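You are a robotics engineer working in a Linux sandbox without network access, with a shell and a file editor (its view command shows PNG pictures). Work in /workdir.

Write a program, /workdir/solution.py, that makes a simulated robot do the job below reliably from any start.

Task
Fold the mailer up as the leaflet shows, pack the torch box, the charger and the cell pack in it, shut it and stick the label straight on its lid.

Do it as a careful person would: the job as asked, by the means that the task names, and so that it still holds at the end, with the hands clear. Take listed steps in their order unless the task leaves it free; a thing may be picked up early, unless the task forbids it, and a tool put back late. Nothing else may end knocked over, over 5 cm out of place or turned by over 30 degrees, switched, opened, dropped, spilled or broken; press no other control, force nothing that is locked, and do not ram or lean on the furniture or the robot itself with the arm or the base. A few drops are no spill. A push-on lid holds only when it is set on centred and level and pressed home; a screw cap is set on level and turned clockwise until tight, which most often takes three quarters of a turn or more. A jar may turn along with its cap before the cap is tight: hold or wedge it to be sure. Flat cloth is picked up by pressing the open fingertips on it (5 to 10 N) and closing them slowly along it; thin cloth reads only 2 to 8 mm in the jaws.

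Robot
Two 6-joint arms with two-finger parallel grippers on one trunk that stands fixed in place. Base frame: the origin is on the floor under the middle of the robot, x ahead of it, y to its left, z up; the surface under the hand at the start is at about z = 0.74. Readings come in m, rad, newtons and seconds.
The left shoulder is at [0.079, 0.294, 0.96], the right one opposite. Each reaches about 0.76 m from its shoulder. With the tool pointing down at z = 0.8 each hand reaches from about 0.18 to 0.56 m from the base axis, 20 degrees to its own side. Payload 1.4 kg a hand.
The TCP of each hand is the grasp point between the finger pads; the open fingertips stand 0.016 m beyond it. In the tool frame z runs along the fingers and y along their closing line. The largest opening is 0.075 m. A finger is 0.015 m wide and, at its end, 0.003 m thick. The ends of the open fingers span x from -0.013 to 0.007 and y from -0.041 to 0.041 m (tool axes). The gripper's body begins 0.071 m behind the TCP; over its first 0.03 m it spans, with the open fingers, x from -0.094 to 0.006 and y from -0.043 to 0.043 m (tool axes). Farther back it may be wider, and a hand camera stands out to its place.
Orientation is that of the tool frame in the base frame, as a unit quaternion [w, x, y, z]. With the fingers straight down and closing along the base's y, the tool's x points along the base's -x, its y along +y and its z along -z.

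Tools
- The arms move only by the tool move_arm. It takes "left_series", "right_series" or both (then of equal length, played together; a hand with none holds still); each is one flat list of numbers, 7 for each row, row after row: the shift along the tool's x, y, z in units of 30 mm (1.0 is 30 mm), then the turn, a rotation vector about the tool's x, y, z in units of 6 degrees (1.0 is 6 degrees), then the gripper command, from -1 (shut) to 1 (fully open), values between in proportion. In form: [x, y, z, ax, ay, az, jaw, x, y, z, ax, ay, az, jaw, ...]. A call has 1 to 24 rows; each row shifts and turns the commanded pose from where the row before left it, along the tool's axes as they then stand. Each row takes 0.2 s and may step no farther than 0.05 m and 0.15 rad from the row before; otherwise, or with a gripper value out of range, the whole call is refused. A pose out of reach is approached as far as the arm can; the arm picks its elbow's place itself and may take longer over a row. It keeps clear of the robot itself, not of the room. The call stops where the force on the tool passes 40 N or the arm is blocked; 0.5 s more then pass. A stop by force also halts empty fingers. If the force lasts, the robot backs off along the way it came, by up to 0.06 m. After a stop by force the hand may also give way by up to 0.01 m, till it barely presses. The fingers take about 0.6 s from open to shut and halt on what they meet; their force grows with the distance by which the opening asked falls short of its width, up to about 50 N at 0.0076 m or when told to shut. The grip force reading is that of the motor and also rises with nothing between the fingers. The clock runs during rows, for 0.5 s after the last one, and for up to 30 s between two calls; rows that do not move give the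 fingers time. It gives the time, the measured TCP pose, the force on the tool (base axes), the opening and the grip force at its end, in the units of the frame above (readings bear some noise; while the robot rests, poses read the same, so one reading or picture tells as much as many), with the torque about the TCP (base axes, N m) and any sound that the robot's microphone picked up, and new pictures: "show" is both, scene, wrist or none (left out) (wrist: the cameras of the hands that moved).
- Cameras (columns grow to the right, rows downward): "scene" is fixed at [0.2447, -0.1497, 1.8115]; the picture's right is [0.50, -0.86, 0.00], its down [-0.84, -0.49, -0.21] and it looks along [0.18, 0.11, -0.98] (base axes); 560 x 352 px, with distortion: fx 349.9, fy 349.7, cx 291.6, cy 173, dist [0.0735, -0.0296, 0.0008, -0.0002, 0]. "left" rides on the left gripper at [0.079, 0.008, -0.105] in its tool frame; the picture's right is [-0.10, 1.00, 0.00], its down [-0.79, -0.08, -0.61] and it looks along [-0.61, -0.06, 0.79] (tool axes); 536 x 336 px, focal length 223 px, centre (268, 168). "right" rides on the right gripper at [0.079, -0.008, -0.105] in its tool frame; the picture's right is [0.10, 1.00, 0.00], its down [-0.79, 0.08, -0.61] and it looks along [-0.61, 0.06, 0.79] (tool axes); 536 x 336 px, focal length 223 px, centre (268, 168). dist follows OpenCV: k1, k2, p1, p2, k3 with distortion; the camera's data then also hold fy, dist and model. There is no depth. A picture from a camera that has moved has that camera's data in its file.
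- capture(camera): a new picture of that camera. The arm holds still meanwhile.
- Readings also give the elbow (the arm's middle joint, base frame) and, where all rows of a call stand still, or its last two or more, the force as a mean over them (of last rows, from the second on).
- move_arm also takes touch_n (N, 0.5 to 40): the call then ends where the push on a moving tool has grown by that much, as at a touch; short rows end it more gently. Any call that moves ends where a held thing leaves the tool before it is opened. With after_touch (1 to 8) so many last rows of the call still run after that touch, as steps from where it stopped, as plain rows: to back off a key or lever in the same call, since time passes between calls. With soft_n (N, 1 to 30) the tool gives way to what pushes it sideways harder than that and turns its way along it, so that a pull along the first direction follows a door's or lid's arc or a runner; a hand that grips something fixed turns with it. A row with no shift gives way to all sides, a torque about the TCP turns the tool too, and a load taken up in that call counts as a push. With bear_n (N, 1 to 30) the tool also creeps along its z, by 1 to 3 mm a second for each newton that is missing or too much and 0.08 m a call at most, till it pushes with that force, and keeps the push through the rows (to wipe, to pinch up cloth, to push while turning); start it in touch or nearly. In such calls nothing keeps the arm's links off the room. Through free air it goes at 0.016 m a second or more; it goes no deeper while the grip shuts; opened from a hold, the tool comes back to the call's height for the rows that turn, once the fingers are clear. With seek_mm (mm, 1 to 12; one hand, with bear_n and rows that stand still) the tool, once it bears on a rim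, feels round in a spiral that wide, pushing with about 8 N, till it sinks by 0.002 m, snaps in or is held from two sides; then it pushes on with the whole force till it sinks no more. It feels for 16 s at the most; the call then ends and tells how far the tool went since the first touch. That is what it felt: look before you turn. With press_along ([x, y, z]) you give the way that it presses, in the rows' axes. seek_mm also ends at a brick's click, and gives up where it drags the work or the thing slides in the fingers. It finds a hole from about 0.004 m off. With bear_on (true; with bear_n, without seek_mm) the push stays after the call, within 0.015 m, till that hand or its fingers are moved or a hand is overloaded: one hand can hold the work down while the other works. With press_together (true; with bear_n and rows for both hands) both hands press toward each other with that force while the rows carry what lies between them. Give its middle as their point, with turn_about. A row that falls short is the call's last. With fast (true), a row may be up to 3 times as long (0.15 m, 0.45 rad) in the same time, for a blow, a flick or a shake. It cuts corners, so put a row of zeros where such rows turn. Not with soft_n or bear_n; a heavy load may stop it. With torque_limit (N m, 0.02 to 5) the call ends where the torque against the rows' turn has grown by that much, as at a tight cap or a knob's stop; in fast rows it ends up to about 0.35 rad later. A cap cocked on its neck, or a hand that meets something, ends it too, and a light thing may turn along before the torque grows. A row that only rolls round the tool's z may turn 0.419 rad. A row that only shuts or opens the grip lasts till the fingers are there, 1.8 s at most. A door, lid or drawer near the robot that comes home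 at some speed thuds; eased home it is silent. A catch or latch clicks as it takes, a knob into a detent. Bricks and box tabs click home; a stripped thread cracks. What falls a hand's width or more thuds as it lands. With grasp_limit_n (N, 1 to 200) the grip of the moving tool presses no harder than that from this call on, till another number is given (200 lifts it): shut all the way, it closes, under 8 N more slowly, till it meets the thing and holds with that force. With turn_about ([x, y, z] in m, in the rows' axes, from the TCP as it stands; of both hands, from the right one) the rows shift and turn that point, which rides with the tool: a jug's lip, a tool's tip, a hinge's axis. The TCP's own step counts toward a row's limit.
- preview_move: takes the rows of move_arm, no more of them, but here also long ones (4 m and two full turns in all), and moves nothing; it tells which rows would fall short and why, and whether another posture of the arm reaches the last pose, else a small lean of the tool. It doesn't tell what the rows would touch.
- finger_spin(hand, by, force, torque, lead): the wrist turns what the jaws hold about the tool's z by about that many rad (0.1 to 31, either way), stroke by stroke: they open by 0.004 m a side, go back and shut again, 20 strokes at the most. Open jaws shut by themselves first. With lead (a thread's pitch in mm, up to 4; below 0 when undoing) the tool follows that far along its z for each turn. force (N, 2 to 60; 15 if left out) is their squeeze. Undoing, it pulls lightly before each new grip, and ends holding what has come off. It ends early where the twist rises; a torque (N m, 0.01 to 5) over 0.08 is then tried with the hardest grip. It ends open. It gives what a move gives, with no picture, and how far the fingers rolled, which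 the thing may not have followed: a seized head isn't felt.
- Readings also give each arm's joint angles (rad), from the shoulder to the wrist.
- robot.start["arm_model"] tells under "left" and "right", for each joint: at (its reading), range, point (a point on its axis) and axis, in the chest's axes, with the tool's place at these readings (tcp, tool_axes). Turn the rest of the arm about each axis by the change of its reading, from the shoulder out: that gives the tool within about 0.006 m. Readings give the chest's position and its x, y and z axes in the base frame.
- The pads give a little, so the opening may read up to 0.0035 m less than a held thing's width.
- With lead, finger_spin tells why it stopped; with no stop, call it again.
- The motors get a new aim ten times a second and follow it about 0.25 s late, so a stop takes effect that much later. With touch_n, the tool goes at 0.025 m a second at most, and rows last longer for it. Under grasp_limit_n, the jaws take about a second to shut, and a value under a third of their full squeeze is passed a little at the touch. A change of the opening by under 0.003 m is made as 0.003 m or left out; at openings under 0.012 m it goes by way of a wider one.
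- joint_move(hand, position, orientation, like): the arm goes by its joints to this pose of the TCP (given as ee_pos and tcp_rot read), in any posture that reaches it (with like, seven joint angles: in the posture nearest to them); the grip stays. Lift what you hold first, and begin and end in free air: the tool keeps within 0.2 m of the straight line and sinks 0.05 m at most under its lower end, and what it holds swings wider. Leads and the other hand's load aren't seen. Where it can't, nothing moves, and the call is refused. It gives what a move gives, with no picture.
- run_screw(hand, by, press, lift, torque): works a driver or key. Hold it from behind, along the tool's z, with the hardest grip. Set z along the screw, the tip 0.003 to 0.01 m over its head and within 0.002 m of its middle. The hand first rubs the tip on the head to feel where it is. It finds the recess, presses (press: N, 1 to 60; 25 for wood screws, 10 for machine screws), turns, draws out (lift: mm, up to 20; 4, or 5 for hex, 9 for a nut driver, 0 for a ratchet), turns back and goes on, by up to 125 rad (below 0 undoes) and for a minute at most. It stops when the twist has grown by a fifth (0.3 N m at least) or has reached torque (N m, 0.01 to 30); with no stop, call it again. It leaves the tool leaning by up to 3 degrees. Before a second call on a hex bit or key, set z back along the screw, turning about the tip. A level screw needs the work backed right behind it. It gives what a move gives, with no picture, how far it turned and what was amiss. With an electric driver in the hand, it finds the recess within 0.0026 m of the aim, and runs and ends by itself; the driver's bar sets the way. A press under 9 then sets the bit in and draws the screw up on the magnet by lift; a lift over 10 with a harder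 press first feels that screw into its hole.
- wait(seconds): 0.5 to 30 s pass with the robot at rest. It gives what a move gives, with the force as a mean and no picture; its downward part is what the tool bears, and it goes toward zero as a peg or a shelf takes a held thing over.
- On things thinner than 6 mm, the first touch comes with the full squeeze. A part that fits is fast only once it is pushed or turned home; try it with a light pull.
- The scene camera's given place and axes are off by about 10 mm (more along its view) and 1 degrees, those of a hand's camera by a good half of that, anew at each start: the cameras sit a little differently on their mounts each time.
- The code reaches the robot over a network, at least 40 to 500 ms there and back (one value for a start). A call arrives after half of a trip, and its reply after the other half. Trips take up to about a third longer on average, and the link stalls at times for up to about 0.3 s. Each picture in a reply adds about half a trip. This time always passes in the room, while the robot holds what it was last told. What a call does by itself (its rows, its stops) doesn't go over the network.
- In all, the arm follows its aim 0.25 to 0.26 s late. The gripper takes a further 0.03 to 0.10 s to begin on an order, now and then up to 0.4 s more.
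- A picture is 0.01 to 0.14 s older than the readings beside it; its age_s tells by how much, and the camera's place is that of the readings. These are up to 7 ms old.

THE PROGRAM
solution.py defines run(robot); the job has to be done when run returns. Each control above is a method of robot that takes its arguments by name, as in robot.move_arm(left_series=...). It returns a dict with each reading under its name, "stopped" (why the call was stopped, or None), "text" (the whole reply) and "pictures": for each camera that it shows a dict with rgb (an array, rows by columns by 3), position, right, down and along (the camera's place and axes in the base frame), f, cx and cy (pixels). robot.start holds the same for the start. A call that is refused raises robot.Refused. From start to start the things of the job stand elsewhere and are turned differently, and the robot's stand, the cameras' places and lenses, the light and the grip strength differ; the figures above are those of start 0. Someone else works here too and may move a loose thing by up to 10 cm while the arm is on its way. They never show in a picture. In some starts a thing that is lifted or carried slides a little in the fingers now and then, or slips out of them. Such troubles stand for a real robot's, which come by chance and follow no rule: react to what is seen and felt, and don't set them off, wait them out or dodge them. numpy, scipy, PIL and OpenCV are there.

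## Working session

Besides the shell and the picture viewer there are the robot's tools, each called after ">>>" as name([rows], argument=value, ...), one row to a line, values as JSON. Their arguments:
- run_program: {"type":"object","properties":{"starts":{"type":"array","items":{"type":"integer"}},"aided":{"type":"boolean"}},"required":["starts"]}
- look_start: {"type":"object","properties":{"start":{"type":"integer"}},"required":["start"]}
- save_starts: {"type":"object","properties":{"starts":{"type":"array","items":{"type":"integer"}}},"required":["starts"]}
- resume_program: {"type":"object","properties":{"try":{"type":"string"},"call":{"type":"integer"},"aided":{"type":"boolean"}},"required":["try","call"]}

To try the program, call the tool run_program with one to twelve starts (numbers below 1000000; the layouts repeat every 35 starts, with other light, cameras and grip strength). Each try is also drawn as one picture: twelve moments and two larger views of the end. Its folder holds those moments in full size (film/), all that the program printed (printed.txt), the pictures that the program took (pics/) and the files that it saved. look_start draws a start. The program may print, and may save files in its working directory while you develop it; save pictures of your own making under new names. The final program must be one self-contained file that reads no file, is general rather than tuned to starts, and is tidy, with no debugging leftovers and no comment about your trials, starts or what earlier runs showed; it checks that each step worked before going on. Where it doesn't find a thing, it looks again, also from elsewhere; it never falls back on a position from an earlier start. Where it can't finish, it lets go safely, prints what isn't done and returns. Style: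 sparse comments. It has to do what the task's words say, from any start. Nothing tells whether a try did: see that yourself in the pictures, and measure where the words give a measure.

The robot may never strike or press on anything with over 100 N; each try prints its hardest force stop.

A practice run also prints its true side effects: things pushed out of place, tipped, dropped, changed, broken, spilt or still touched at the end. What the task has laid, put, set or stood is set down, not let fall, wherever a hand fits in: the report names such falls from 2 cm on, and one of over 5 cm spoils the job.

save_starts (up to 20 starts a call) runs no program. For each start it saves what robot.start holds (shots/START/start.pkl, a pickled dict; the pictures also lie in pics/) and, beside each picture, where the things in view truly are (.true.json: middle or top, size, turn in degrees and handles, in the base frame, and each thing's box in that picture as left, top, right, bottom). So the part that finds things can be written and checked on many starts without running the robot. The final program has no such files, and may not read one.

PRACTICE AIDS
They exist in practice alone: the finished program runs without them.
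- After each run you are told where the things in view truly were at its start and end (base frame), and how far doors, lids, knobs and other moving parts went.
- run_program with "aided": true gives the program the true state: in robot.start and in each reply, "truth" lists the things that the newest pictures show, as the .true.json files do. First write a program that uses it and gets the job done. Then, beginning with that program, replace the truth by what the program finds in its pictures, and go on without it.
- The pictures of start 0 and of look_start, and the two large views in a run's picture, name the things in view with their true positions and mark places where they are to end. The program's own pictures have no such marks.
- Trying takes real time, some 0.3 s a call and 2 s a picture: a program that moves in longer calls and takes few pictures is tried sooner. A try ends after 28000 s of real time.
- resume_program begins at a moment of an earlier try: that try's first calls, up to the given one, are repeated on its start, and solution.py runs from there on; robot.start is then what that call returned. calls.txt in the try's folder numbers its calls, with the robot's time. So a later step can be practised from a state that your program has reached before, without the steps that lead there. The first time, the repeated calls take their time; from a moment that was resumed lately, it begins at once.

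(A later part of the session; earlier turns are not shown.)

```bash
cd /workdir; cat hands.py sites.py devh.py m6.py b.sh
```

```text
FLIP_U, FLIP_Y = np.diag([-1., 1, 1]), np.diag([1., -1, 1])
NOTHING = np.zeros((0, 4))


def raised(T, height):
    return frame(EZ * height) @ T


def grasps(leans, sides=(0,), backs=(90, -90)):
    """The tool's frames on an item that it takes."""
    turns = [ori(back, lean, side) for side in sides for lean in leans for back in backs]
    return [frame(vec(0, 0, 0.005) - R @ TIP + R[:, 0] * [1, 1, 0] * 0.004, R) for R in turns]


def span(name, G):
    return SIZE[name][int(abs(G[1, 1]) > 0.7)]


class Hands(Eyes):
    """Moves that are told in the mailer's frame, and the handling of the items."""

    def pushing(self, hand, T, force, point=TIP):
        """The command that pushes from T with `force`, or with as much of it as is within reach."""
        for share in (1, 0.9, 0.8, 0.7, 0.6, 0.4):
            command = forcing(hand, T, share * force, point)
            if self.reach(hand, command) > 0.002:
                break
        return command

    def at(self, hand, u, v, z, turn, finger=0, push=(0, 0, 0), point=None):
        """Command for a fingertip at (u, v, z) mm that pushes with `push`; given for the left hand, mirrored for the right."""
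        p, R, tip, push = vec(u, v, z) / 1000, ori(*turn), TIP + EY * finger / 1000, vec(*push)
        if hand == 'right':
            p, R, tip, push = FLIP_U @ p, FLIP_U @ R @ FLIP_Y, FLIP_Y @ tip, FLIP_U @ push
        T = self.M @ frame(p - R @ tip, R)
        return self.pushing(hand, T, self.M[:3, :3] @ push, tip if point is None else point) if push.any() else T

    def tip(self, hand, finger=0):
        return apply(inv(self.M) @ self.pose(hand), TIP + EY * finger / 1000 * SIDE[hand]) * 1000 * [SIDE[hand], 1, 1]

    def settle(self, hand, T, tries=2):
        """Corrects the command until the measured pose is T."""
        for _ in range(tries):
            if spread(self.pose(hand), T) > 0.0025:
                self.go(hand, self.cmd[hand] @ inv(self.pose(hand)) @ T, step=0.01)

    def fits(self, hand, poses, jaw, skip=None):
        """The least margin of some poses, to the arm's reach and to the things on the table."""
        reach = min(self.reach(hand, T) for T in poses)
        if reach < 0:
            return reach
        balls = np.vstack([body(hand, T, jaw) for T in poses])
        gaps = [block_gap(balls, P, SIZE[name]).min() for name, P in self.things.items() if name != skip]
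        return min(reach, (balls[:, 1] - balls[:, 3]).min() - self.wall, *gaps)

    def best_grasp(self, name, places, offers, hands=HANDS):
        """The margin, hand and grasp that suit an item at all these places."""
        best = (-9, None, None)
        for k, G in enumerate(offers):
            for hand in hands:
                margin = min(self.fits(hand, [raised(P @ G, h) for P in places for h in (0, 0.04)], span(name, G) + 0.025, name), 0.025)
                margin *= 1 - 0.006 * k - max(0, -places[0][1, 3] * SIDE[hand])
                best = max(best, (margin, hand, G), key=lambda b: b[0])
        return best

    def still_there(self, hand, name):
        """Looks at a thing from close by; true if it lies about where it was seen."""
        before = self.things[name]
        self.record('hover', [hand], name=name)  #d
        P = self.spot(name, [hand], 0.14)
        P = self.spot(name, ['scene'], 0.14) if P is None else P
        if P is None:
            self.mirages.append((name, before[:2, 3]))
            self.stand_off(hand)
            self.find(name)
            return False
        self.things[name] = P if P[:3, 0] @ before[:3, 0] > 0 else P @ flat(0, 0, np.pi, 0)
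        self.say('hover', name, P, self.off(name, P))  #d
        return spread(self.things[name], before) < 0.04

    def hover(self, hand, name, T, jaw):
        self.travel(hand, raised(T @ frame(-EZ * 0.05), 0.02), jaw)
        return self.still_there(hand, name)

    def pick(self, hand, name, G):
        """Takes an item; gives the tool's frame on it, or None."""
        size = SIZE[name]
        if not self.hover(hand, name, self.things[name] @ G, span(name, G) + 0.028):
            return None
        P = self.things[name]
        self.go(hand, raised(P @ G, 0.03), step=0.015, rest=1)
        again = self.spot(name, [hand], 0.14)
        self.record('hover', [hand], name=name)  #d
        if again is not None and norm(again[:2, 3] - P[:2, 3]) > 0.008:
            self.things[name] = again
            return None
        self.settle(hand, raised(P @ G, 0.03), 1)
        self.go(hand, raised(self.cmd[hand], -0.029), step=0.008, rest=1)
        self.go(hand, (self.cmd[hand], 0), rest=6, grasp_limit_n=12)
        self.say('pick', name, apply(inv(P) @ self.pose(hand), TIP) * 1000, self.width(hand))  #d
        if not self.holds(hand, span(name, G)):
            self.go(hand, [(self.cmd[hand], 0.075)] * 3 + [raised(self.cmd[hand], 0.06)])
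            return None
        held = inv(P) @ self.pose(hand)
        tip, across = apply(held, TIP), np.round(G[:3, 1])
        held = frame(-across * (tip @ across)) @ about(tip, np.cross(held[:3, 1], across)) @ held
        del self.things[name]
        self.load[hand] = placed(inv(held), vec(*[[0, y * (size[1] - size[0]) / 2, size[2] / 2, size[0] / 2] for y in (-1, 0, 1)]))
        return held

    def holds(self, hand, width, give=0.008):
        return -give < self.width(hand) - width < 0.004

    def release(self, hand, name, P, rise):
        self.go(hand, (self.cmd[hand], max(self.width(hand), SIZE[name][0]) + 0.01), rest=3)
        self.load[hand], self.things[name] = NOTHING, P
        self.go(hand, raised(self.cmd[hand], rise), step=0.02)

    def drag(self, name):
        """Draws an item that is out of reach toward the robot with a fingertip."""
        P = self.things[name]
        hand = 'left' if P[1, 3] > 0 else 'right'
        inward = unit((shoulder(hand) - P[:3, 3]) * [1, 1, 0])
        offers = [ori(deg(np.arctan2(-inward[1], -inward[0])), lean) for lean in (20, 30, 40, 50, 60)]

        def on(R, way=0, z=0):
            return frame(self.things[name][:3, 3] + inward * (way + 0.005) + EZ * (SIZE[name][2] + z) - R @ TIP, R)
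        R = max(offers, key=lambda R: min(self.fits(hand, [on(R), on(R, 0, 0.04)], 0, name), 0.025))
        way = np.clip(norm((shoulder(hand) - P[:3, 3])[:2]) - 0.44, 0.05, 0.15)
        if self.hover(hand, name, on(R), 0.06):
            self.go(hand, [(on(R, 0, 0.03), 0), on(R, 0, 0.012)], step=0.012)
            self.go(hand, [on(R)] + [forcing(hand, on(R, s), -EZ * 4 + inward * 2 * (s > 0), TIP) for s in (0, way)], step=0.008)
            self.go(hand, raised(self.pose(hand), 0.06), step=0.015)
            self.things[name] = frame(inward * way) @ self.things[name]

    def parking(self, name, keep_out):
        """The nearest free place from which an item can be packed; None if it lies at such a place."""
        P, size = self.things[name], vec(*SIZE[name])
        bare = self.bare.copy()
        for item in ITEMS:
            if item in self.things:
                bare |= block_gap(np.dstack([PLAN, np.full(PLAN.shape, [TABLE, 0.02])]), self.things[item], SIZE[item]) < 0
        bare = cv2.morphologyEx(np.uint8(bare), cv2.MORPH_CLOSE, np.ones((3, 3)))
        space = cv2.distanceTransform(bare, cv2.DIST_L2, 3) * PLAN_STEP
        offers = [(0, P)]
        for x, y in PLAN[::4, ::4][space[::4, ::4] > 0.055]:
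            if max(self.foot - 0.46, 0.27) < x < 0.56 and self.wall + 0.1 < y < 0.62 and y * P[1, 3] > 0:
                away = np.arctan2(y - 0.3 * np.sign(y), x - 0.06) - np.pi / 2
                offers += [(0.05 + norm([x, y] - P[:2, 3]) + 0.05 * abs(turn), flat(x, y, away + turn)) for turn in (0, -0.6, 0.6)]
        others = np.vstack([keep_out] + [placed(Q, vec(*[[0, y, 0.02, 0.035] for y in (-0.025, 0.025)]))
                                         for item, Q in self.things.items() if item in ITEMS and item != name])
        best = (-1, P)
        for _, Q in sorted(offers, key=lambda o: o[0]):
            near = others[norm(others[:, :2] - Q[:2, 3], axis=1) < 0.15]
            margin = min([*block_gap(near, Q, size), 0.02])
            if margin > best[0]:
                margin = min(margin, self.best_grasp(name, [Q], grasps([35, 30]), ['left' if Q[1, 3] > 0 else 'right'])[0])
                best = max(best, (margin + 0.011 * (Q is P), Q), key=lambda b: b[0])
            if best[0] > 0.0175:
                break
        self.say('parking', name, best[0], best[1])  #d
        return None if best[1] is P else best[1]

    def park(self, name, keep_out):
        """Sets an item where it is out of the way and well to take."""
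        for _ in range(8):
            Q = self.parking(name, keep_out)
            if Q is None:
                return
            P, offers = self.things[name], grasps((20, 35, 5, -10, 50), (0, 10, -10), (90, -90, 0, 180)[:4 if SIZE[name][1] < 0.06 else 2])
            margin, hand, G, Q = max(((*self.best_grasp(name, [P, end], offers), end) for end in (Q, Q @ flat(0, 0, np.pi, 0))), key=lambda b: b[0])
            self.say('grasp', hand, margin)  #d
            if margin < 0.004 and norm((P[:3, 3] - shoulder('left' if P[1, 3] > 0 else 'right'))[:2]) > 0.48:
                self.drag(name)
            else:
                held = self.pick(hand, name, G)
                if held is not None:
                    self.go(hand, raised(self.cmd[hand], 0.035), step=0.015)
                    self.travel(hand, raised(Q @ held, 0.035))
                    self.go(hand, raised(Q @ held, -0.002), step=0.007, rest=1)
                    self.release(hand, name, Q, 0.05)
            self.stand_off(hand)
            self.find(name)
        raise Stuck(f'the {name} could not be set aside')


L, R = HANDS
WALLS = {'F': 90, 'B': 60}
HOLD_FRONT, HOLD_SIDE = [(-60, -61, 36, (0, 14, 0)), (-60, -56, 36, (0, 14, -10))], [(-95, -8, 25, (90, 32, 0))]
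HOLD_EARS = [(-95, 35, 9, (90, 53, 0)), (-95, 35, 85, (90, 53, 0))]
AT_EARS = [(-185, 80, 14, (62, 14, -58)), (-133, 56, 27, (32, 42, -58)), (-128, -80, 42, (0, 32, 10)), (-128, -80, 92, (0, 32, 10))]
AT_LID = [(-185, 187, 54, (90, 13, -55)), (-58, 120, 120, (90, 0, -70)), (-58, 35, 112, (90, 0, -70))]
AT_SIDE = [(-153, -84, -65, (86, 25, 11)), (-250, -8, 0, (90, 25, -22)), (-261, -8, 8, (90, 25, -40)), (-190, -8, 22, (90, 25, -62))]
AT_WINGS = [(-86, -21, 91, (91, 78, -1)), (-154, 66, 198, (5, 30, -3)), (-37, 0, 90, (90, 35, 0))]
# Each stage: where the mailer would best lie, its hinges, and the left and right hands' most telling poses.
STAGES = {
    'flat': ((0.38, 0.05), {}, [(-175, 92, 53, (90, -8, -42)), (-190, 92, 10, (90, -8, -42)), (-60, -42, 119, (0, 14, 34)),
                                (-59, -41, 57, (90, 0, -68)), (-30, 160, 190, (90, 42, 0)), (-175, 196, 10, (90, 20, -55))],
             [(-63, -78, -47, (0, -6, 25)), (-25, 25, 30, (90, 22, -15))]),
    'right ears': ((0.39, 0.05), WALLS, HOLD_FRONT, AT_EARS + HOLD_EARS),
    'left ears': ((0.39, 0.03), WALLS, AT_EARS + AT_LID, HOLD_EARS + [(-138, -12, -48, (90, 42, 9))]),
    'left side': ((0.45, 0.05), {**WALLS, 'B': 90}, AT_SIDE, HOLD_EARS),
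    'right side': ((0.45, 0.08), {**WALLS, 'B': 90, 'Lo': 90, 'Lt': 90, 'Li': 90}, HOLD_SIDE, AT_SIDE),
    'packing': ((0.41, 0.02), {**WALLS, 'B': 90, **{s + p: 90 for s in 'LR' for p in 'oti'}},
                AT_WINGS + [(13, -2, 270, (0, 18, 18))], AT_WINGS + [(-45, 100, 35, (90, 4, -38)), (-10, -62, 120, (0, 10, 68))])}


def card_balls(M, angles):
    """Small balls all over the card."""
    out = []
    for T, corners in zip(frames(M, angles), CORNERS):
        low, high = corners.min(0), corners.max(0)
        us, vs = (np.linspace(low[k], high[k], int((high[k] - low[k]) / 0.025) + 2) for k in (0, 1))
        out.append(apply(T, [[u, v, 0] for u in us for v in vs]))
    return np.pad(np.vstack(out), ((0, 0), (0, 1)))


def least(cost, starts, steps):
    runs = [minimize(cost, x, method='Nelder-Mead', options=dict(initial_simplex=np.vstack([x, x + np.diag(steps)]), maxfev=90)) for x in starts]
    return min(runs, key=lambda run: run.fun).x


class Sites(Hands):
    """Plans where the mailer lies at each stage, and gets it there."""

    def crowding(self, card, arms=NOTHING):
        """How badly the card and the arms come up against what cannot be moved."""
        balls = np.vstack([card, arms])
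        gaps = [block_gap(balls, self.things['feeder'], SIZE['feeder']).min() - 0.01, self.foot - (balls[:, 0] + balls[:, 3]).max() + 0.008,
                card[:, 0].min() - 0.16, (balls[:, 1] - balls[:, 3]).min() - self.wall]
        return sum(max(0, 0.02 - g) + 15 * max(0, 0.01 - g) for g in gaps)

    def site(self, stage):
        """The best place for a stage, and the balls that the card and the arms fill there."""
        home, angles, *specs = STAGES[stage]
        poses = [(hand, inv(self.M) @ self.at(hand, *spec)) for hand, some in zip(HANDS, specs) for spec in some]
        card = card_balls(np.eye(4), angles)

        def filled(M):
            return placed(M, card), np.vstack([body(hand, M @ T, 0.05) for hand, T in poses])

        def cost(p):
            M = flat(*p)
            reach = np.array([self.reach(hand, M @ T) for hand, T in poses])
            strain = np.maximum(0.022 - reach, 0).sum() + 5 * np.maximum(0.004 - reach, 0).sum()
            return strain + self.crowding(*filled(M)) + 0.4 * (((p - [*home, -np.pi / 2]) * [1.5, 1, 0.3]) ** 2).sum()
        grid = [vec(home[0] + x, y, rad(yaw)) for x in (0, -0.03) for y in np.arange(-0.06, 0.3, 0.04) for yaw in (-90, -80)]
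        p = least(cost, sorted(grid, key=cost)[:2], [0.015, 0.02, -0.08])
        self.say('site', stage, flat(*p), cost(p), min(self.reach(hand, flat(*p) @ T) for hand, T in poses), self.crowding(*filled(flat(*p))))  #d
        return flat(*p), np.vstack(filled(flat(*p)))

    def strokes(self, goal):
        """The flat blank's places on its way to the goal."""
        turn = wrap(heading(goal) - heading(self.M))
        count, card, way = int(abs(turn) / 0.7) + 1, card_balls(np.eye(4), {}), [self.M]
        for k in range(1, count):
            def place(p):
                return flat(*p, heading(self.M) + turn * k / count) @ frame(-EY * 0.06)

            def cost(p):
                swept = [place(p), blend(way[-1], place(p), 0.5), blend(place(p), goal, 0.5 if k == count - 1 else 0)]
                return sum(self.crowding(placed(M, card)) for M in swept) + 0.4 * norm(p - [0.44, 0.06]) ** 2
            way.append(place(least(cost, [apply(way[-1], EY * 0.06)[:2]], [0.02, 0.03])))
        return way[1:] + [goal]

    def plan(self):
        """Chooses the sites and clears the items out of them."""
        self.sites, keep_out = {}, []
        for stage in STAGES:
            self.sites[stage], balls = self.site(stage)
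            keep_out.append(balls)
        way = [self.M] + self.strokes(self.sites['flat'])
        keep_out += [card_balls(blend(A, B, s), {}) for A, B in zip(way, way[1:]) for s in (0.25, 0.5, 0.75, 1)]
        self.keep_out = np.vstack(keep_out)
        for name in sorted(ITEMS, key=lambda name: self.things[name][0, 3]):
            self.park(name, self.keep_out[self.keep_out[:, 2] - self.keep_out[:, 3] < TABLE + 0.05])

    def slide(self, goal):
        """Slides the flat blank toward the goal, with a fingertip of each hand."""
        end = self.strokes(goal)[0]
        half = blend(self.M, end, 0.5)
        spots = {h: EY * (0.04 - 0.03 * half[0, 1]) + half[1, :3] * 0.085 * SIDE[h] for h in HANDS}

        def on(hand, M, z, turn):
            return frame(apply(M, spots[hand] + EZ * z) - turn @ TIP, turn)
        turns = {h: max((ori(-20 * SIDE[h], lean) for lean in (10, 20, 30, 40)),
                        key=lambda turn: min(0.03, *(self.reach(h, on(h, M, 0.02, turn)) for M in (self.M, end)))) for h in HANDS}
        for h in HANDS:
            self.travel(h, on(h, self.M, 0.06, turns[h]), 0)
        if not self.unmoved():
            return
        self.move(**{h: on(h, self.M, 0.015, turns[h]) for h in HANDS}, step=0.02)
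        self.move(**{h: on(h, self.M, -0.002, turns[h]) for h in HANDS}, step=0.005)
        self.move(**{h: [self.pushing(h, on(h, blend(self.M, end, s), 0.001, turns[h]), -EZ * 5) for s in np.linspace(0, 1, 5)] for h in HANDS}, step=0.01, rest=1)
        for _ in range(2):
            self.move(**{h: frame((apply(end, spots[h]) - apply(self.pose(h), TIP)) * [1, 1, 0]) @ self.cmd[h] for h in HANDS}, step=0.005, rest=1)
        self.move(**{h: [raised(self.pose(h), z) for z in (0.003, 0.09)] for h in HANDS}, step=0.02)
        self.M = end
        if self.look(shift=12).quality < 0.6:
            self.refind()
        self.say('slid', end)  #d

    def refind(self):
        for hand in HANDS:
            self.stand_off(hand)
        self.find_blank()

    def unmoved(self):
        """Whether the mailer still lies where the hands were sent to."""
        before = self.M
        if self.look().quality < 0.5:
            self.refind()
            return False
        return spread(before, self.M) < 0.015


import pickle, time as _time, base64, zlib, traceback
np.set_printoptions(precision=4, suppress=True, linewidth=170)
SHORT={'left inner wall':'Li','left wall top':'Lt','left outer wall':'Lo','right inner wall':'Ri','right wall top':'Rt','right outer wall':'Ro','front wall':'F','back wall':'B','lid':'lid','tuck flap':'tuck','left front ear':'eLF','right front ear':'eRF','left back ear':'eLB','right back ear':'eRB','left lid wing':'wL','right lid wing':'wR'}
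RESUME = None
LOG = open('log.txt', 'w', buffering=1)
REC = open('looks.pkl', 'wb')
class Spy:
    def __init__(s, robot):
        s.r, s.n, s.Refused, s.start, s.truth, s.known, s.time = robot, 0, robot.Refused, robot.start, {}, {}, 0
        s.keep(robot.start)
    def keep(s, r):
        if 'truth' in r:
            s.truth = {t['name']: t for t in (r['truth']['things'] if isinstance(r['truth'], dict) else r['truth'])}
            s.known.update(s.truth)
        s.time = r.get('time', s.time)
        t = [l for l in r['text'].split('\n') if any(k in l for k in ('stopped', 'reach', 'sound', 'heard', 'short by'))]
        if t: print('   ! #%d' % s.n, ' / '.join(t).replace('out of reach, approached as far as the arm can', '')[:200], file=LOG)
        return r
    def __getattr__(s, name):
        def call(**k):
            s.n += 1
            return s.keep(getattr(s.r, name)(**k))
        return call
def true_state(j, known=False):
    t = j.robot.known if known else j.robot.truth
    m = t.get('mailer')
    angle = {v: t['mailer ' + k]['now'] for k, v in SHORT.items() if 'mailer ' + k in t}
    if not m: return None, angle
    angle['floor'] = m['tilt']
    return flat(*m['centre'][:2], rad(m['yaw'])) @ frame(-EY * 0.0615 * (1 - np.cos(rad(m['tilt'])))), angle
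def true_thing(j, name):
    t = j.robot.known.get('label' if name == 'feeder' else name)
    return t and flat(*t['centre'][:2], rad(t['yaw'])) @ frame(EY * 0.0235 * (name == 'feeder'))
def fmt(a):
    if isinstance(a, (float, np.floating)): return '%.4g' % a
    if isinstance(a, np.ndarray) and a.shape == (4, 4): return '(%.0f %.0f %.0f)' % (*a[:2, 3] * 1000, deg(heading(a)))
    if isinstance(a, np.ndarray): return '[' + ' '.join('%.3g' % v for v in a.ravel()) + ']'
    return str(a)
def say(j, *a, quiet=False):
    if quiet: return print(*map(fmt, a[1:]), end='; ', file=LOG)
    out = []
    for h in HANDS:
        if h in [x for x in a if isinstance(x, str)] and j.M is not None:
            out.append('tip %.0f %.0f %.0f' % tuple(apply(inv(j.M) @ j.pose(h), TIP) * 1000) + ' F %.0f %.0f %.0f' % tuple(j.M[:3, :3].T @ j.force(h)) + ' w%.1f' % (j.width(h) * 1000))
    M, angle = true_state(j)
    s = ' '.join('%s=%.0f' % kv for kv in angle.items() if abs(kv[1]) > 1.5)
    if s == getattr(say, 'last', None): s = '='
    else: say.last = s
    print('#%d' % j.robot.n, *[fmt(x)[:1] if isinstance(x, str) and x in HANDS else fmt(x) for x in a], *out, '|', s, fmt(M) if M is not None else '', file=LOG)
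Rig.say = say
def record(j, kind, cameras, **more):
    shots = []
    for c in cameras:
        p = j.picture(c); got = []
        keep = Shot.__init__
        Shot.__init__ = lambda self, picture, *a: got.extend(a)
        j.shot(c); Shot.__init__ = keep
        shots.append((c, {**p, 'rgb': cv2.imencode('.png', np.asarray(p['rgb']))[1]}, *got))
    pickle.dump(dict(kind=kind, call=j.robot.n, shots=shots, truth=dict(j.robot.truth), known=dict(j.robot.known), M=j.M, angle=dict(j.angle), things=dict(j.things), poses={h: j.pose(h) for h in HANDS}, **more), REC); REC.flush()
Rig.record = record
def checkpoint(j, name):
    state = {k: v for k, v in vars(j).items() if k not in ('robot', 'last', 'pictures')}
    pickle.dump((name, j.robot.n, state, j.robot.known), open('ck_%s.pkl' % name, 'wb'))
    print('== %s #%d t=%.0f real=%.0f cpu=%.0f' % (name, j.robot.n, j.robot.time, _time.time() - T0, _time.process_time()), file=LOG)
T0 = _time.time()

TRUE_LOOK = True
CALIBS = {}
def start_key(j): return tuple(np.round(np.r_[j.robot.start['pictures']['scene']['position'], j.robot.start['left_ee_pos'][:2]], 2).tolist())
def recall(j):
    j.key, j.gauge = start_key(j), None
    if j.key in CALIBS:
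        j.flaws, j.tweak = CALIBS[j.key]; j.cmd = {h: j.pose(h) for h in HANDS}; j.find_blank()
        return True
def gauge(j):
    if getattr(j, 'gauge', None) is None:
        M = true_state(j, True)[0]
        j.gauge = np.eye(4) if M is None else j.M @ inv(M)
        pickle.dump((j.key, (j.flaws, j.tweak)), open('calib.pkl', 'wb'))
    return j.gauge
def off(j, name, P):
    Q = true_thing(j, name)
    if Q is None: return ''
    D = inv(gauge(j) @ Q) @ P
    return 'off %.0f %.0f %.0f' % (*D[:2, 3] * 1000, (deg(heading(D)) + 90) % 180 - 90)
def true_place(j, name):
    M, P = true_state(j, True)[0], true_thing(j, name)
    return '' if M is None or P is None else fmt(inv(M) @ P) + ' z%.0f' % (j.robot.known[name]['centre'][2] * 1000 - 740)
def judge(j, fit):
    M, angle = true_state(j)
    text = 'q%.2f/%d' % (fit.quality, fit.found)
    if M is not None:
        D = inv(gauge(j) @ M) @ j.M
        text += ' dM %.0f %.0f %.1f' % (*D[:2, 3] * 1000, deg(heading(D)))
    text += ''.join(' %s%+.0f' % (k, j.angle[k] - v) for k, v in angle.items() if abs(j.angle[k] - v) > 4)
    print('   look #%d' % j.robot.n, text, file=LOG)
    if TRUE_LOOK:
        if M is not None: j.M, fit.quality = gauge(j) @ M, 1
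        j.angle.update(angle)
STOP_AT = None
class Done(Exception): pass
def mark(j, name):
    j.say(name); checkpoint(j, name)
    if name == STOP_AT: raise Done(name)
for _f in (recall, off, true_place, judge, mark): setattr(Rig, _f.__name__, _f)
def guarded(work):
    try: work()
    except Done: pass
    except Exception as e:
        print(traceback.format_exc(limit=-3), file=LOG); print('ENDED', repr(e))
def resumed(robot):
    name, n, state, known = pickle.loads(zlib.decompress(base64.b64decode(RESUME)))
    j = Job.__new__(Job); vars(j).update(state); j.robot = Spy(robot); j.robot.n = n; j.robot.known = {**known, **j.robot.known}; j.note(robot.start)
    return j

def run(robot):
    j = Job(Spy(robot))
    def work():
        j.survey(); j.mark('survey'); j.plan(); j.mark('parked'); j.erect(); j.finish()
    guarded(work)
#!/bin/bash
# b.sh main.py : builds the dev solution, with cached calibrations
python - <<'P'
import glob,pickle,base64,zlib
C={}
for f in sorted(glob.glob('runs/*/calib.pkl')):
    try: k,v=pickle.load(open(f,'rb')); C[k]=v
    except Exception: pass
open('calibs.py','w').write('\nCALIBS = pickle.loads(zlib.decompress(base64.b64decode(%r)))\n'%base64.b64encode(zlib.compress(pickle.dumps(C))))
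P
./mk.sh lib.py card.py see.py world.py eyes.py hands.py sites.py job.py job2.py devh.py calibs.py "$@"
```

```bash
cd /workdir; cut -c1-260 runs/101_start1/log.txt | sed -n 1,200p
```

```text
#3 blank 0.8736 194 0.8255 |  (411 55 -83)
#3 blank 0.9173 216 0.9191 | = (411 55 -83)
#8 found feeder (488 -366 -77) off -1 4 1 | = (411 55 -83)
#8 found torch box (307 345 -40) off -1 3 -0 | = (411 55 -83)
#8 found charger (590 310 157) off 12 -1 -6 | = (411 55 -83)
#8 found cell pack (305 -256 98) off 2 3 -2 | = (411 55 -83)
#8 survey | = (411 55 -83)
== survey #8 t=13 real=19 cpu=3
#8 site flat (380 50 -90) 3.7e-10 0.03356 0 | = (411 55 -83)
#8 site right ears (390 74 -88) 0.0002689 0.02212 0 | = (411 55 -83)
#8 site left ears (389 29 -89) 1.192e-05 0.022 0 | = (411 55 -83)
#8 site left side (450 50 -90) 3.7e-10 0.05249 0 | = (411 55 -83)
#8 site right side (448 104 -91) 0.0002352 0.04529 0 | = (411 55 -83)
#8 site packing (410 20 -90) 4.815e-36 0.02856 0 | = (411 55 -83)
#8 parking cell pack 0.02 (338 -252 -80) | = (411 55 -83)
#8 grasp r 0.0247 tip 93 -84 206 F 1 -2 0 w75.0 | = (411 55 -83)
#10 hover cell pack (302 -255 100) off 0 0 0 | = (411 55 -83)
#15 pick cell pack [-0.767 -1.18 4.62] 0.0517 | = (411 55 -83)
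#26 found cell pack (339 -253 99) off -1 -2 -0 | = (411 55 -83)
#26 parking cell pack 0.031 (339 -253 99) | = (411 55 -83)
#26 parking torch box 0.031 (307 345 -40) | = (411 55 -83)
#26 parking charger 0.02 (546 372 -82) | = (411 55 -83)
#26 grasp l 0.02455 tip -502 -126 223 F 1 0 0 w75.0 | = (411 55 -83)
#29 hover charger (600 310 -18) off 3 -4 -1 | = (411 55 -83)
#33 pick charger [0.0106 2.81 7.15] 0.031 | = (411 55 -83)
#43 found charger (544 376 98) off 4 6 -1 | = (411 55 -83)
#43 parking charger 0.031 (544 376 98) | = (411 55 -83)
#43 parked | = (411 55 -83)
== parked #43 t=94 real=140 cpu=11
   look #50 q0.90/388 dM 0 -0 -0.0
   look #59 q0.92/438 dM -0 -0 0.7
#59 slid (380 50 -90) | = (400 54 -86)
   look #65 q0.87/381 dM -1 -1 0.6
#68 pin r tip 24 22 -4 F -1 0 19 w0.0 | = (401 55 -86)
   look #75 q0.88/273 dM -1 -0 0.6
#75 ear l -0.03149 tip -142 84 48 F 1 4 -1 w70.0 | eLB=19 (401 55 -86)
#80 grip l 1.597 tip -106 92 10 F 0 -3 -1 w4.6 | eLB=43 (401 55 -86)
#83 swung | B=20 eLB=25 (401 55 -86)
#85 flat l tip -138 80 8 F -0 -1 2 w0.0 | B=13 (401 55 -86)
   look #90 q0.90/388 dM -2 -1 0.6
#90 raised | B=15 eLB=9 (401 55 -86)
   look #97 q0.81/307 dM -0 -1 0.7
#100 pin r tip 48 -42 -2 F 1 -2 20 w0.0 | = (404 56 -86)
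#101 in l tip -94 206 2 F -4 2 0 w0.0 | B=21 eLB=9 wL=2 (407 53 -90)
#102 135 l tip -60 -1 88 F -2 7 5 w0.0 | B=135 eRB=-2 wL=14 (412 47 -95)
   look #107 q0.84/306 dM -0 -1 -0.1
#107 back | B=65 eLB=8 wL=14 (413 47 -95)
#107 back | = (413 47 -95)
== back #107 t=207 real=356 cpu=16
   look #117 q0.90/405 dM -1 1 0.7
#117 over | eLB=8 wL=14 floor=58 (414 47 -96)
#121 grip l tip -58 -20 138 F 1 0 0 w2.6 | B=58 eLB=8 floor=58 (416 47 -96)
#122 down l tip -54 -50 40 F 1 4 1 w2.6 | F=85 B=56 eLB=8 wL=14 floor=2 (415 74 -88)
   look #127 q0.91/306 dM -1 -1 0.1
#127 front | F=87 B=56 eLB=8 wL=14 (407 77 -87)
== front #127 t=249 real=439 cpu=19
   ! #130 stopped in row 4 (right hand): the force on the tool passed its limit at 40 N (the readings are from after the stop); the commanded pose is now the measured one
#132 B r tip 55 76 19 F 2 -3 2 w0.0 | F=87 B=37 eRB=172 (410 79 -87)
   look #135 q0.88/240 dM 0 -1 0.4 eRB+5
#135 off | F=87 eRB=91 (410 79 -87)
#139 F r tip 61 -54 33 F 0 4 -2 w0.0 | F=87 B=47 eRF=170 eRB=91 (409 81 -88)
   look #142 q0.84/216 dM 1 -1 0.8
#142 off | F=87 eRF=90 eLB=8 eRB=91 (409 81 -88)
#148 ears held r tip 92 41 14 F 1 -0 3 w2.2 | F=88 B=47 eRF=91 eRB=90 (409 81 -88)
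   ! #149 left hand : row 6 (row 6: the arm would meet the other arm; short by 0.018 m and 0.0 rad)
   ! #150 left hand : row 1 (row 1: the arm would meet the other arm; short by 0.018 m and 0.0 rad)
   ! #151 left hand : row 1 (row 1: the arm would meet the other arm; short by 0.017 m and 0.0 rad)
#159 palm r tip 88 35 13 F 2 1 16 w2.2 | B=46 lid=4 eRF=81 eLB=8 eRB=86 wL=23 floor=2 (406 47 -93)
#161 upright l tip -58 41 116 F -2 4 1 w0.0 | B=90 lid=3 eRF=72 eLB=8 eRB=74 wL=14 wR=-2 (379 43 -89)
   ! #163 left hand : row 10 (row 10: joint 4 at its end (1 is at the shoulder); short by 0.01 m and 0.017 rad)
   look #167 q0.82/143 dM 1 1 0.6 eRF+8
#167 clamped r tip 96 55 6 F -0 -1 0 w2.2 | F=87 B=89 eRF=82 eLB=8 wL=14 (382 39 -92)
#167 upright | = (382 39 -92)
== upright #167 t=332 real=716 cpu=21
   ! #172 left hand : row 13 (row 13: the arm would meet the other arm; short by 0.004 m and 0.07 rad)
   ! #173 left hand : row 1 (row 1: the arm would meet the other arm; short by 0.006 m and 0.105 rad)
#173 B l tip -58 59 18 F 0 -1 1 w0.0 | B=89 eRF=80 eLB=167 wL=64 (389 35 -95)
   look #176 q0.65/150 dM 0 -1 1.1 eRB+6 wL-50
#176 off | B=89 eRF=80 eLB=91 eRB=85 wL=64 (389 36 -95)
#180 F l tip -59 -58 33 F 1 3 -1 w0.0 | F=84 B=88 eLF=171 eRF=80 eLB=91 eRB=85 (389 38 -94)
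   look #183 q0.71/141 dM 1 -1 0.9
#183 off | B=88 eLF=90 eRF=80 eLB=91 eRB=86 wL=64 (389 38 -94)
#183 ears | = (389 38 -94)
== ears #183 t=368 real=847 cpu=22
   look #190 q0.72/173 dM -1 1 0.6 eRF-10 eRB-4
#194 lift l tip -136 -9 53 F 1 -3 -1 w0.0 | Lt=2 B=89 eLF=90 eRF=93 eLB=91 eRB=90 wL=64 (460 42 -86)
   look #197 q0.78/197 dM -3 1 0.3 F+35
#197 out l tip -273 -15 48 F 1 -2 1 w0.0 | Lt=2 F=50 B=89 eRF=93 eRB=90 (460 42 -86)
#199 in l tip -216 7 2 F -14 -2 5 w0.0 | Li=2 Lt=2 B=90 eRF=95 eRB=91 (468 33 -88)
#201 up l tip -100 -8 79 F -2 -0 2 w0.0 | Li=5 Lt=8 Lo=83 B=90 eLF=90 eRF=94 eLB=91 eRB=91 wL=81 (468 35 -88)
   look #204 q0.85/195 dM -3 2 0.4
#204 back l tip -174 14 66 F 1 -2 1 w70.2 | Li=7 Lt=9 Lo=55 B=89 eRF=90 eLB=91 wL=64 (464 43 -88)
#205 62 l tip -92 -1 72 F -9 -0 1 w69.7 | Li=2 Lt=6 Lo=90 B=89 eLF=91 eRF=96 eLB=91 wL=103 (471 28 -88)
#206 45 l tip -92 6 67 F -10 -1 6 w61.6 | Lt=8 Lo=91 B=89 eLF=92 eRF=98 eLB=97 wL=105 (475 21 -90)
#207 25 l tip -96 9 59 F -13 -3 10 w55.9 | Li=-9 Lt=12 Lo=91 B=89 eLF=93 eRF=99 eLB=115 wL=90 (475 20 -90)
#208 0 l tip -85 16 68 F -10 -9 21 w35.4 | Li=2 Lt=21 Lo=91 B=89 eLF=95 eRF=99 eLB=113 wL=149 (478 17 -91)
#209 pinch l tip -110 -7 28 F -4 -4 4 w0.0 | Li=9 Lt=22 Lo=91 B=90 eLF=95 eRF=94 eLB=101 (478 22 -91)
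#210 lean l tip -110 32 32 F -6 -6 10 w0.0 | Li=12 Lt=37 Lo=91 B=90 eLF=100 eRF=94 eLB=106 wL=170 (479 22 -91)
#211 palm 8 l tip -111 35 28 F -6 -7 17 w0.0 | Li=11 Lt=42 Lo=91 B=90 eLF=102 eRF=94 eLB=110 wL=171 (479 22 -91)
#212 palm 18 l tip -113 34 22 F -6 -5 23 w0.0 | Li=10 Lt=48 Lo=91 B=90 eLF=104 eRF=94 eLB=111 wL=171 (479 22 -91)
#213 palm 26 l tip -114 28 12 F -7 -2 27 w0.0 | Li=8 Lt=51 Lo=91 B=90 eLF=105 eRF=94 eLB=111 wL=171 (479 22 -91)
#214 palm 30 l tip -114 27 9 F -7 -2 30 w0.0 | Li=7 Lt=54 Lo=91 B=90 eLF=106 eRF=94 eLB=111 wL=171 (479 22 -91)
#215 palm 33 l tip -114 26 8 F -8 -2 33 w0.0 | Li=6 Lt=55 Lo=91 B=90 eLF=106 eRF=94 eLB=111 wL=171 (479 22 -91)
   ! #216 stopped in row 4 (left hand): the arm was blocked; the commanded pose is now the measured one
#216 palm 36 l tip -117 42 28 F -4 -4 5 w0.0 | Li=6 Lt=48 Lo=91 B=90 eLF=102 eRF=94 eLB=101 wL=171 (479 22 -92)
   look #220 q0.62/109 dM 1 4 -0.7 Li+96 Lt+53 eLF-5 eRF-7 wL-94
#220 locked 0 | Lt=28 Lo=90 B=89 eLF=95 eRF=98 eLB=92 eRB=91 wL=158 (482 17 -92)
Traceback (most recent call last):
  File "solution.py", line 1918, in work
    j.survey(); j.mark('survey'); j.plan(); j.mark('parked'); j.erect(); j.finish()
                                                              ~~~~~~~^^
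  File "solution.py", line 1593, in erect
    self.lock(L)
    ~~~~~~~~~^^^
  File "solution.py", line 1566, in lock
    raise Stuck('could not lock a side wall')
<run_path>.Stuck: could not lock a side wall
```

```bash
cd /workdir; for s in 7 9; do echo == $s; cut -c1-220 runs/101_start$s/log.txt | sed -n '/== back/,/#.* 62 l/p'; done
```

```text
== 7
== back #181 t=368 real=586 cpu=28
   look #191 q0.89/364 dM 0 2 0.6
#191 over | eLB=7 wL=14 floor=59 (355 33 -94)
#195 grip l tip -61 -20 137 F 0 -0 -0 w2.6 | F=2 B=58 eLB=7 floor=58 (356 34 -95)
#196 down l tip -57 -53 39 F 1 3 0 w2.9 | F=85 B=57 eLB=7 wL=14 (397 59 -89)
   look #201 q0.83/313 dM -0 -1 0.7
#201 front | F=87 B=57 eLB=7 wL=14 (392 61 -88)
== front #201 t=412 real=661 cpu=30
#205 B r tip 56 74 18 F -1 1 1 w0.0 | F=87 B=37 eRB=172 (391 61 -88)
   look #208 q0.80/250 dM -0 -0 0.8
#208 off | F=87 eRB=92 (391 61 -88)
#212 F r tip 61 -52 33 F -2 5 -1 w0.0 | F=88 B=48 eRF=172 eRB=92 (389 61 -88)
   look #215 q0.81/196 dM -1 0 0.0
#215 off | F=88 eRF=91 eLB=7 eRB=92 (388 62 -88)
#221 ears held r tip 94 42 14 F 1 -1 5 w2.2 | F=89 B=48 eRF=93 eRB=90 (388 62 -88)
#230 palm r tip 92 39 13 F -0 0 18 w2.4 | B=47 lid=4 eRF=83 eLB=7 eRB=86 wL=24 floor=2 (391 50 -89)
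#232 upright l tip -56 44 115 F -2 4 1 w0.0 | B=91 lid=3 eRF=74 eLB=7 eRB=74 wL=14 (365 46 -86)
   look #238 q0.42/55 dM 1 9 2.9 eRF+7 eRB+5 wL-9
#238 clamped r tip 97 56 8 F -1 -0 0 w2.4 | F=85 B=89 eRF=84 eLB=7 eRB=86 wL=14 (372 38 -89)
#238 upright | = (372 38 -89)
== upright #238 t=493 real=960 cpu=33
#243 B l tip -58 61 19 F -3 -4 2 w0.0 | B=88 eRF=82 eLB=164 eRB=85 wL=62 floor=2 (381 34 -92)
   look #246 q0.57/95 dM -0 -1 0.5 wL-48
#246 off | B=88 eRF=82 eLB=86 eRB=85 wL=62 floor=2 (381 34 -92)
#250 F l tip -59 -61 35 F 0 3 -1 w0.0 | F=83 B=88 eLF=172 eRF=81 eLB=86 eRB=85 floor=2 (380 35 -92)
   look #253 q0.70/86 dM -1 -1 1.1
#253 off | B=88 eLF=91 eRF=81 eLB=86 eRB=85 wL=61 floor=2 (380 35 -92)
#253 ears | = (380 35 -92)
== ears #253 t=528 real=1064 cpu=34
   look #260 q0.64/149 dM -2 1 -0.1 eRF-10 eRB-5
#264 lift l tip -146 0 60 F -3 1 1 w0.0 | Li=71 Lt=20 Lo=7 B=90 eLF=91 eLB=86 eRB=90 wL=61 (450 47 -85)
   look #267 q0.58/131 dM -5 -0 -0.2 Li-14 Lt+9
#267 out l tip -273 -20 50 F 1 1 -0 w0.0 | Li=34 Lt=6 B=89 eRF=93 eRB=90 (448 53 -85)
#269 in l tip -175 -8 3 F -2 1 -1 w0.0 | Li=51 Lt=11 Lo=2 B=89 eLF=91 eRF=93 eLB=86 eRB=90 (448 53 -85)
#271 up l tip -101 -4 83 F -5 -0 4 w0.0 | Li=38 Lt=10 Lo=72 B=90 eLF=91 eLB=88 eRB=90 wL=96 (450 50 -85)
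   look #274 q0.42/90 dM -5 5 -1.1
#274 back l tip -181 8 67 F -0 1 1 w70.1 | Li=35 Lt=7 Lo=40 B=90 eRF=94 eLB=86 eRB=90 (450 51 -85)
#275 62 l tip -91 5 72 F -7 3 -0 w70.1 | Li=37 Lt=9 Lo=79 B=89 eLF=91 eLB=89 eRB=90 wL=140 (458 37 -87)
== 9
== back #113 t=173 real=309 cpu=16
   look #123 q0.86/409 dM -1 1 -1.0
#123 over | eLB=9 wL=14 floor=57 (362 88 -100)
#127 grip l tip -59 -24 135 F 1 1 0 w2.6 | F=2 B=56 eLB=9 floor=56 (363 88 -100)
#128 down l tip -59 -49 39 F -0 4 -0 w2.6 | F=86 B=56 eLB=9 wL=14 (397 243 -91)
   look #133 q0.72/217 dM 2 0 -0.0
#133 front | F=87 B=56 eLB=9 wL=14 (394 245 -90)
== front #133 t=209 real=370 cpu=18
#137 B r tip 52 73 21 F 3 -3 1 w0.0 | F=87 B=48 eRB=172 (394 246 -89)
   look #140 q0.81/215 dM 1 3 -0.9
#140 off | F=87 eRB=90 (393 246 -89)
#144 F r tip 61 -53 35 F -1 4 3 w0.0 | F=87 B=48 eRF=171 eRB=90 (392 246 -89)
   look #147 q0.80/193 dM -0 2 -0.8
#147 off | F=88 eRF=90 eLB=9 eRB=90 (392 246 -89)
#152 ears held r tip 92 38 15 F -0 0 3 w2.0 | F=88 B=48 eRF=90 eRB=89 (391 247 -89)
   ! #153 left hand : row 5 (row 5: the arm would meet the other arm; short by 0.016 m and 0.0 rad)
   ! #154 left hand : row 1 (row 1: the arm would meet the other arm; short by 0.013 m and 0.0 rad)
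   ! #155 left hand : row 1 (row 1: the arm would meet the other arm; short by 0.026 m and 0.0 rad)
#163 palm r tip 92 36 12 F 0 -0 18 w2.0 | F=77 B=47 lid=4 eRF=84 eLB=9 eRB=87 wL=22 (381 160 -79)
#165 upright l tip -56 39 113 F 1 4 1 w0.0 | B=92 lid=3 eRF=73 eLB=9 eRB=73 wL=14 (357 155 -76)
   ! #167 left hand : row 10 (row 10: joint 4 at its end (1 is at the shoulder); short by 0.01 m and 0.0 rad)
   ! #168 left hand : row 1 (row 1: joint 4 at its end (1 is at the shoulder); short by 0.017 m and 0.0 rad)
   ! #169 left hand : row 1 (row 1: joint 4 at its end (1 is at the shoulder); short by 0.016 m and 0.0 rad)
   look #173 q0.81/166 dM 1 2 0.2 eRF+9 eRB+5
#173 clamped r tip 96 54 7 F -0 -1 0 w2.0 | F=86 B=90 eRF=81 eLB=9 eRB=84 wL=14 (364 149 -81)
#173 upright | = (364 149 -81)
== upright #173 t=280 real=607 cpu=21
#178 B l tip -58 61 18 F -2 -2 2 w0.0 | B=89 eRF=81 eLB=167 eRB=85 wL=64 floor=3 (374 144 -82)
   look #181 q0.56/136 dM 1 0 -0.6 wL-51
#181 off | B=89 eRF=81 eLB=86 eRB=85 wL=64 floor=3 (374 144 -82)
#185 F l tip -60 -63 38 F -0 1 0 w0.0 | F=48 B=84 eLF=134 eRF=94 eLB=86 eRB=90 (371 134 -77)
   look #188 q0.27/57 dM -7 6 -4.7 eLF+17 eRF-12 eRB-6
#188 off | B=84 eLF=72 eRF=93 eLB=86 eRB=90 wL=64 (371 134 -77)
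#190 F l tip -59 -68 32 F 1 2 -2 w0.0 | F=47 B=84 eLF=71 eRF=93 eLB=86 eRB=90 (369 134 -77)
   look #193 q0.24/45 dM -7 7 -4.4 eLF+19
#193 off | B=84 eLF=71 eRF=93 eLB=86 eRB=90 wL=64 (369 134 -77)
#196 F l tip -58 -73 32 F -0 2 0 w0.0 | F=47 B=84 eLF=72 eRF=94 eLB=86 eRB=90 (368 134 -77)
   look #199 q0.26/47 dM -7 8 -4.3 F+39 eLF+19
#199 off | F=47 B=84 eLF=72 eRF=94 eLB=86 eRB=90 wL=64 (367 134 -77)
Traceback (most recent call last):
  File "solution.py", line 1589, in erect
    self.fold_ears(L)
    ~~~~~~~~~~~~~~^^^
  File "solution.py", line 1469, in fold_ears
    self.until('fold in an ear', lambda: self.angle[f'e{hand[0].upper()}{wall}'] > 72, lambda: self.fold_ear(hand, wall))
    ~~~~~~~~~~^^^^^^^^^^^^^^^^^^^^^^^^^^^^^^^^^^^^^^^^^^^^^^^^^^^^^^^^^^^^^^^^^^^^^^^^^^^^^^^^^^^^^^^^^^^^^^^^^^^^^^^^^^^
  File "solution.py", line 1284, in until
    raise Stuck('could not ' + what)
<run_path>.Stuck: could not fold in an ear
```

```bash
cd /workdir; for s in 4 17; do echo == $s; cut -c1-200 runs/101_start$s/log.txt | grep -v site | sed -n '/== parked/,$p'; done; ls runs/101_start1; ls runs/101_start1/pics | tail -30
```

```text
== 4
== parked #88 t=163 real=246 cpu=15
   look #95 q0.87/378 dM 1 -0 -0.1
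   look #104 q0.13/49 dM 40 20 13.0
#104 slid (424 136 157) | = (472 139 135)
   look #110 q0.85/351 dM 1 -0 0.0
   look #119 q0.14/58 dM 44 20 14.1
#119 slid (416 168 168) | = (463 159 145)
   look #126 q0.88/348 dM 1 -0 0.2
   ! #132 right hand : row 7 (row 7: the arm can't take that pose from this posture; short by 0.009 m and 0.0 rad)
   look #135 q0.09/35 dM 52 18 18.3
#135 slid (412 171 175) | = (457 165 150)
   look #141 q0.83/343 dM 1 -0 -0.0
   look #150 q0.10/39 dM 54 19 20.3
#150 slid (415 181 -171) | = (461 178 158)
   look #157 q0.87/347 dM 0 -1 0.3
   look #166 q0.11/43 dM 58 18 18.4
#166 slid (416 173 -166) | = (465 179 163)
   look #172 q0.87/340 dM 1 -1 0.2
   look #181 q0.13/54 dM 53 19 16.4
#181 slid (416 171 -162) | = (465 180 168)
   look #186 q0.85/336 dM 0 -1 -0.0
   look #195 q0.15/65 dM 52 23 16.9
#195 slid (414 170 -159) | = (461 179 172)
   look #202 q0.86/338 dM 0 -1 0.3
   look #211 q0.13/58 dM 53 20 16.8
#211 slid (413 171 -156) | = (460 180 176)
   look #216 q0.87/345 dM 1 -1 0.6
   look #225 q0.18/80 dM 39 -0 9.2
#225 slid (412 171 -154) | = (456 180 180)
   look #231 q0.89/357 dM 0 -1 0.3
   look #240 q0.23/104 dM 33 -1 7.1
#240 slid (412 171 -151) | = (455 180 -176)
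   look #245 q0.90/362 dM 1 -1 -0.1
   look #254 q0.75/355 dM 0 -1 0.4
#254 slid (405 168 -148) | = (449 179 -173)
   look #259 q0.87/358 dM -0 -1 0.2
   look #268 q0.89/424 dM 1 -1 0.7
#268 slid (412 168 -146) | = (449 179 -170)
   look #273 q0.85/356 dM -1 -1 0.5
   look #282 q0.12/53 dM 55 9 29.2
#282 slid (370 160 -131) | = (432 178 -163)
   look #289 q0.88/387 dM -0 -1 -0.3
   look #298 q0.11/49 dM 48 12 27.7
#298 slid (368 152 -128) | = (422 173 -158)
Traceback (most recent call last):
  File "solution.py", line 1918, in work
    j.survey(); j.mark('survey'); j.plan(); j.mark('parked'); j.erect(); j.finish()
                                                              ~~~~~~~^^
  File "solution.py", line 1577, in erect
    self.until('fold up the back wall', lambda: self.angle['B'] > 50, self.back_step, 14)
    ~~~~~~~~~~^^^^^^^^^^^^^^^^^^^^^^^^^^^^^^^^^^^^^^^^^^^^^^^^^^^^^^^^^^^^^^^^^^^^^^^^^^^
  File "solution.py", line 1284, in until
    raise Stuck('could not ' + what)
<run_path>.Stuck: could not fold up the back wall

== 17
== parked #45 t=90 real=128 cpu=11
   look #52 q0.86/361 dM -1 -0 -0.1
   look #61 q0.83/377 dM -0 0 -0.4
#61 slid (380 50 -90) | = (369 41 -96)
   look #68 q0.88/382 dM -1 -0 -0.6
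#71 pin r tip 28 27 -1 F -1 1 19 w0.0 | = (369 41 -96)
   look #78 q0.89/264 dM -1 0 -0.5
#78 ear l 1.589 tip -140 88 49 F 1 4 -0 w70.2 | eLB=18 (369 41 -96)
   ! #79 left hand : row 6 (row 6: joint 4 at its end (1 is at the shoulder); short by 0.004 m and 0.052 rad)
#83 grip l 3.723 tip -101 96 12 F -1 -8 2 w2.3 | eLB=50 (369 41 -96)
#86 swung | B=21 eLB=27 (369 41 -96)
#88 flat l tip -134 81 7 F -0 -1 2 w0.0 | B=11 (369 41 -96)
   look #93 q0.87/384 dM -0 0 -0.6
#93 raised | B=15 eLB=9 (368 41 -96)
   look #100 q0.82/315 dM -1 1 -0.3
#103 pin r tip 50 -45 1 F -1 1 19 w0.0 | = (369 40 -96)
#104 in l tip -97 208 4 F -3 -1 0 w0.0 | B=20 eLB=9 (370 37 -100)
#105 135 l tip -63 -6 84 F -1 5 4 w0.0 | B=136 lid=6 eLB=-3 eRB=-3 wL=14 (374 28 -108)
   ! #106 left hand : row 12 (row 12: the arm can't take that pose from this posture; short by 0.012 m and 0.0 rad)
   ! #107 left hand : row 1 (row 1: the arm can't take that pose from this posture; short by 0.02 m and 0.0 rad)
   ! #108 left hand : row 1 (row 1: the arm can't take that pose from this posture; short by 0.022 m and 0.0 rad)
   look #112 q0.82/290 dM -1 -1 0.3
#112 back | B=66 eLB=8 wL=14 (374 28 -108)
#112 back | = (374 28 -108)
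== back #112 t=210 real=348 cpu=16
Traceback (most recent call last):
  File "solution.py", line 1282, in until
    step()
    ~~~~^^
  File "solution.py", line 1377, in tip_over
    self.travel(L, lid(B, 70, -40), 0)
    ~~~~~~~~~~~^^^^^^^^^^^^^^^^^^^^^^^
  File "solution.py", line 725, in travel
    raise Stuck(f'the {hand} arm cannot get through')
<run_path>.Stuck: the left arm cannot get through

calib.pkl
calls.txt
ck_back.pkl
ck_ears.pkl
ck_front.pkl
ck_parked.pkl
ck_survey.pkl
ck_upright.pkl
film
film.png
log.txt
looks.pkl
pics
printed.txt
solution.py
198_left.json
198_left.png
199_right.json
199_right.png
208_scene.json
208_scene.png
209_left.json
209_left.png
215_scene.json
215_scene.png
216_left.json
216_left.png
222_scene.json
222_scene.png
223_left.json
223_left.png
229_scene.json
229_scene.png
230_left.json
230_left.png
236_scene.json
236_scene.png
237_left.json
237_left.png
252_scene.json
252_scene.png
253_left.json
253_left.png
254_right.json
254_right.png
```

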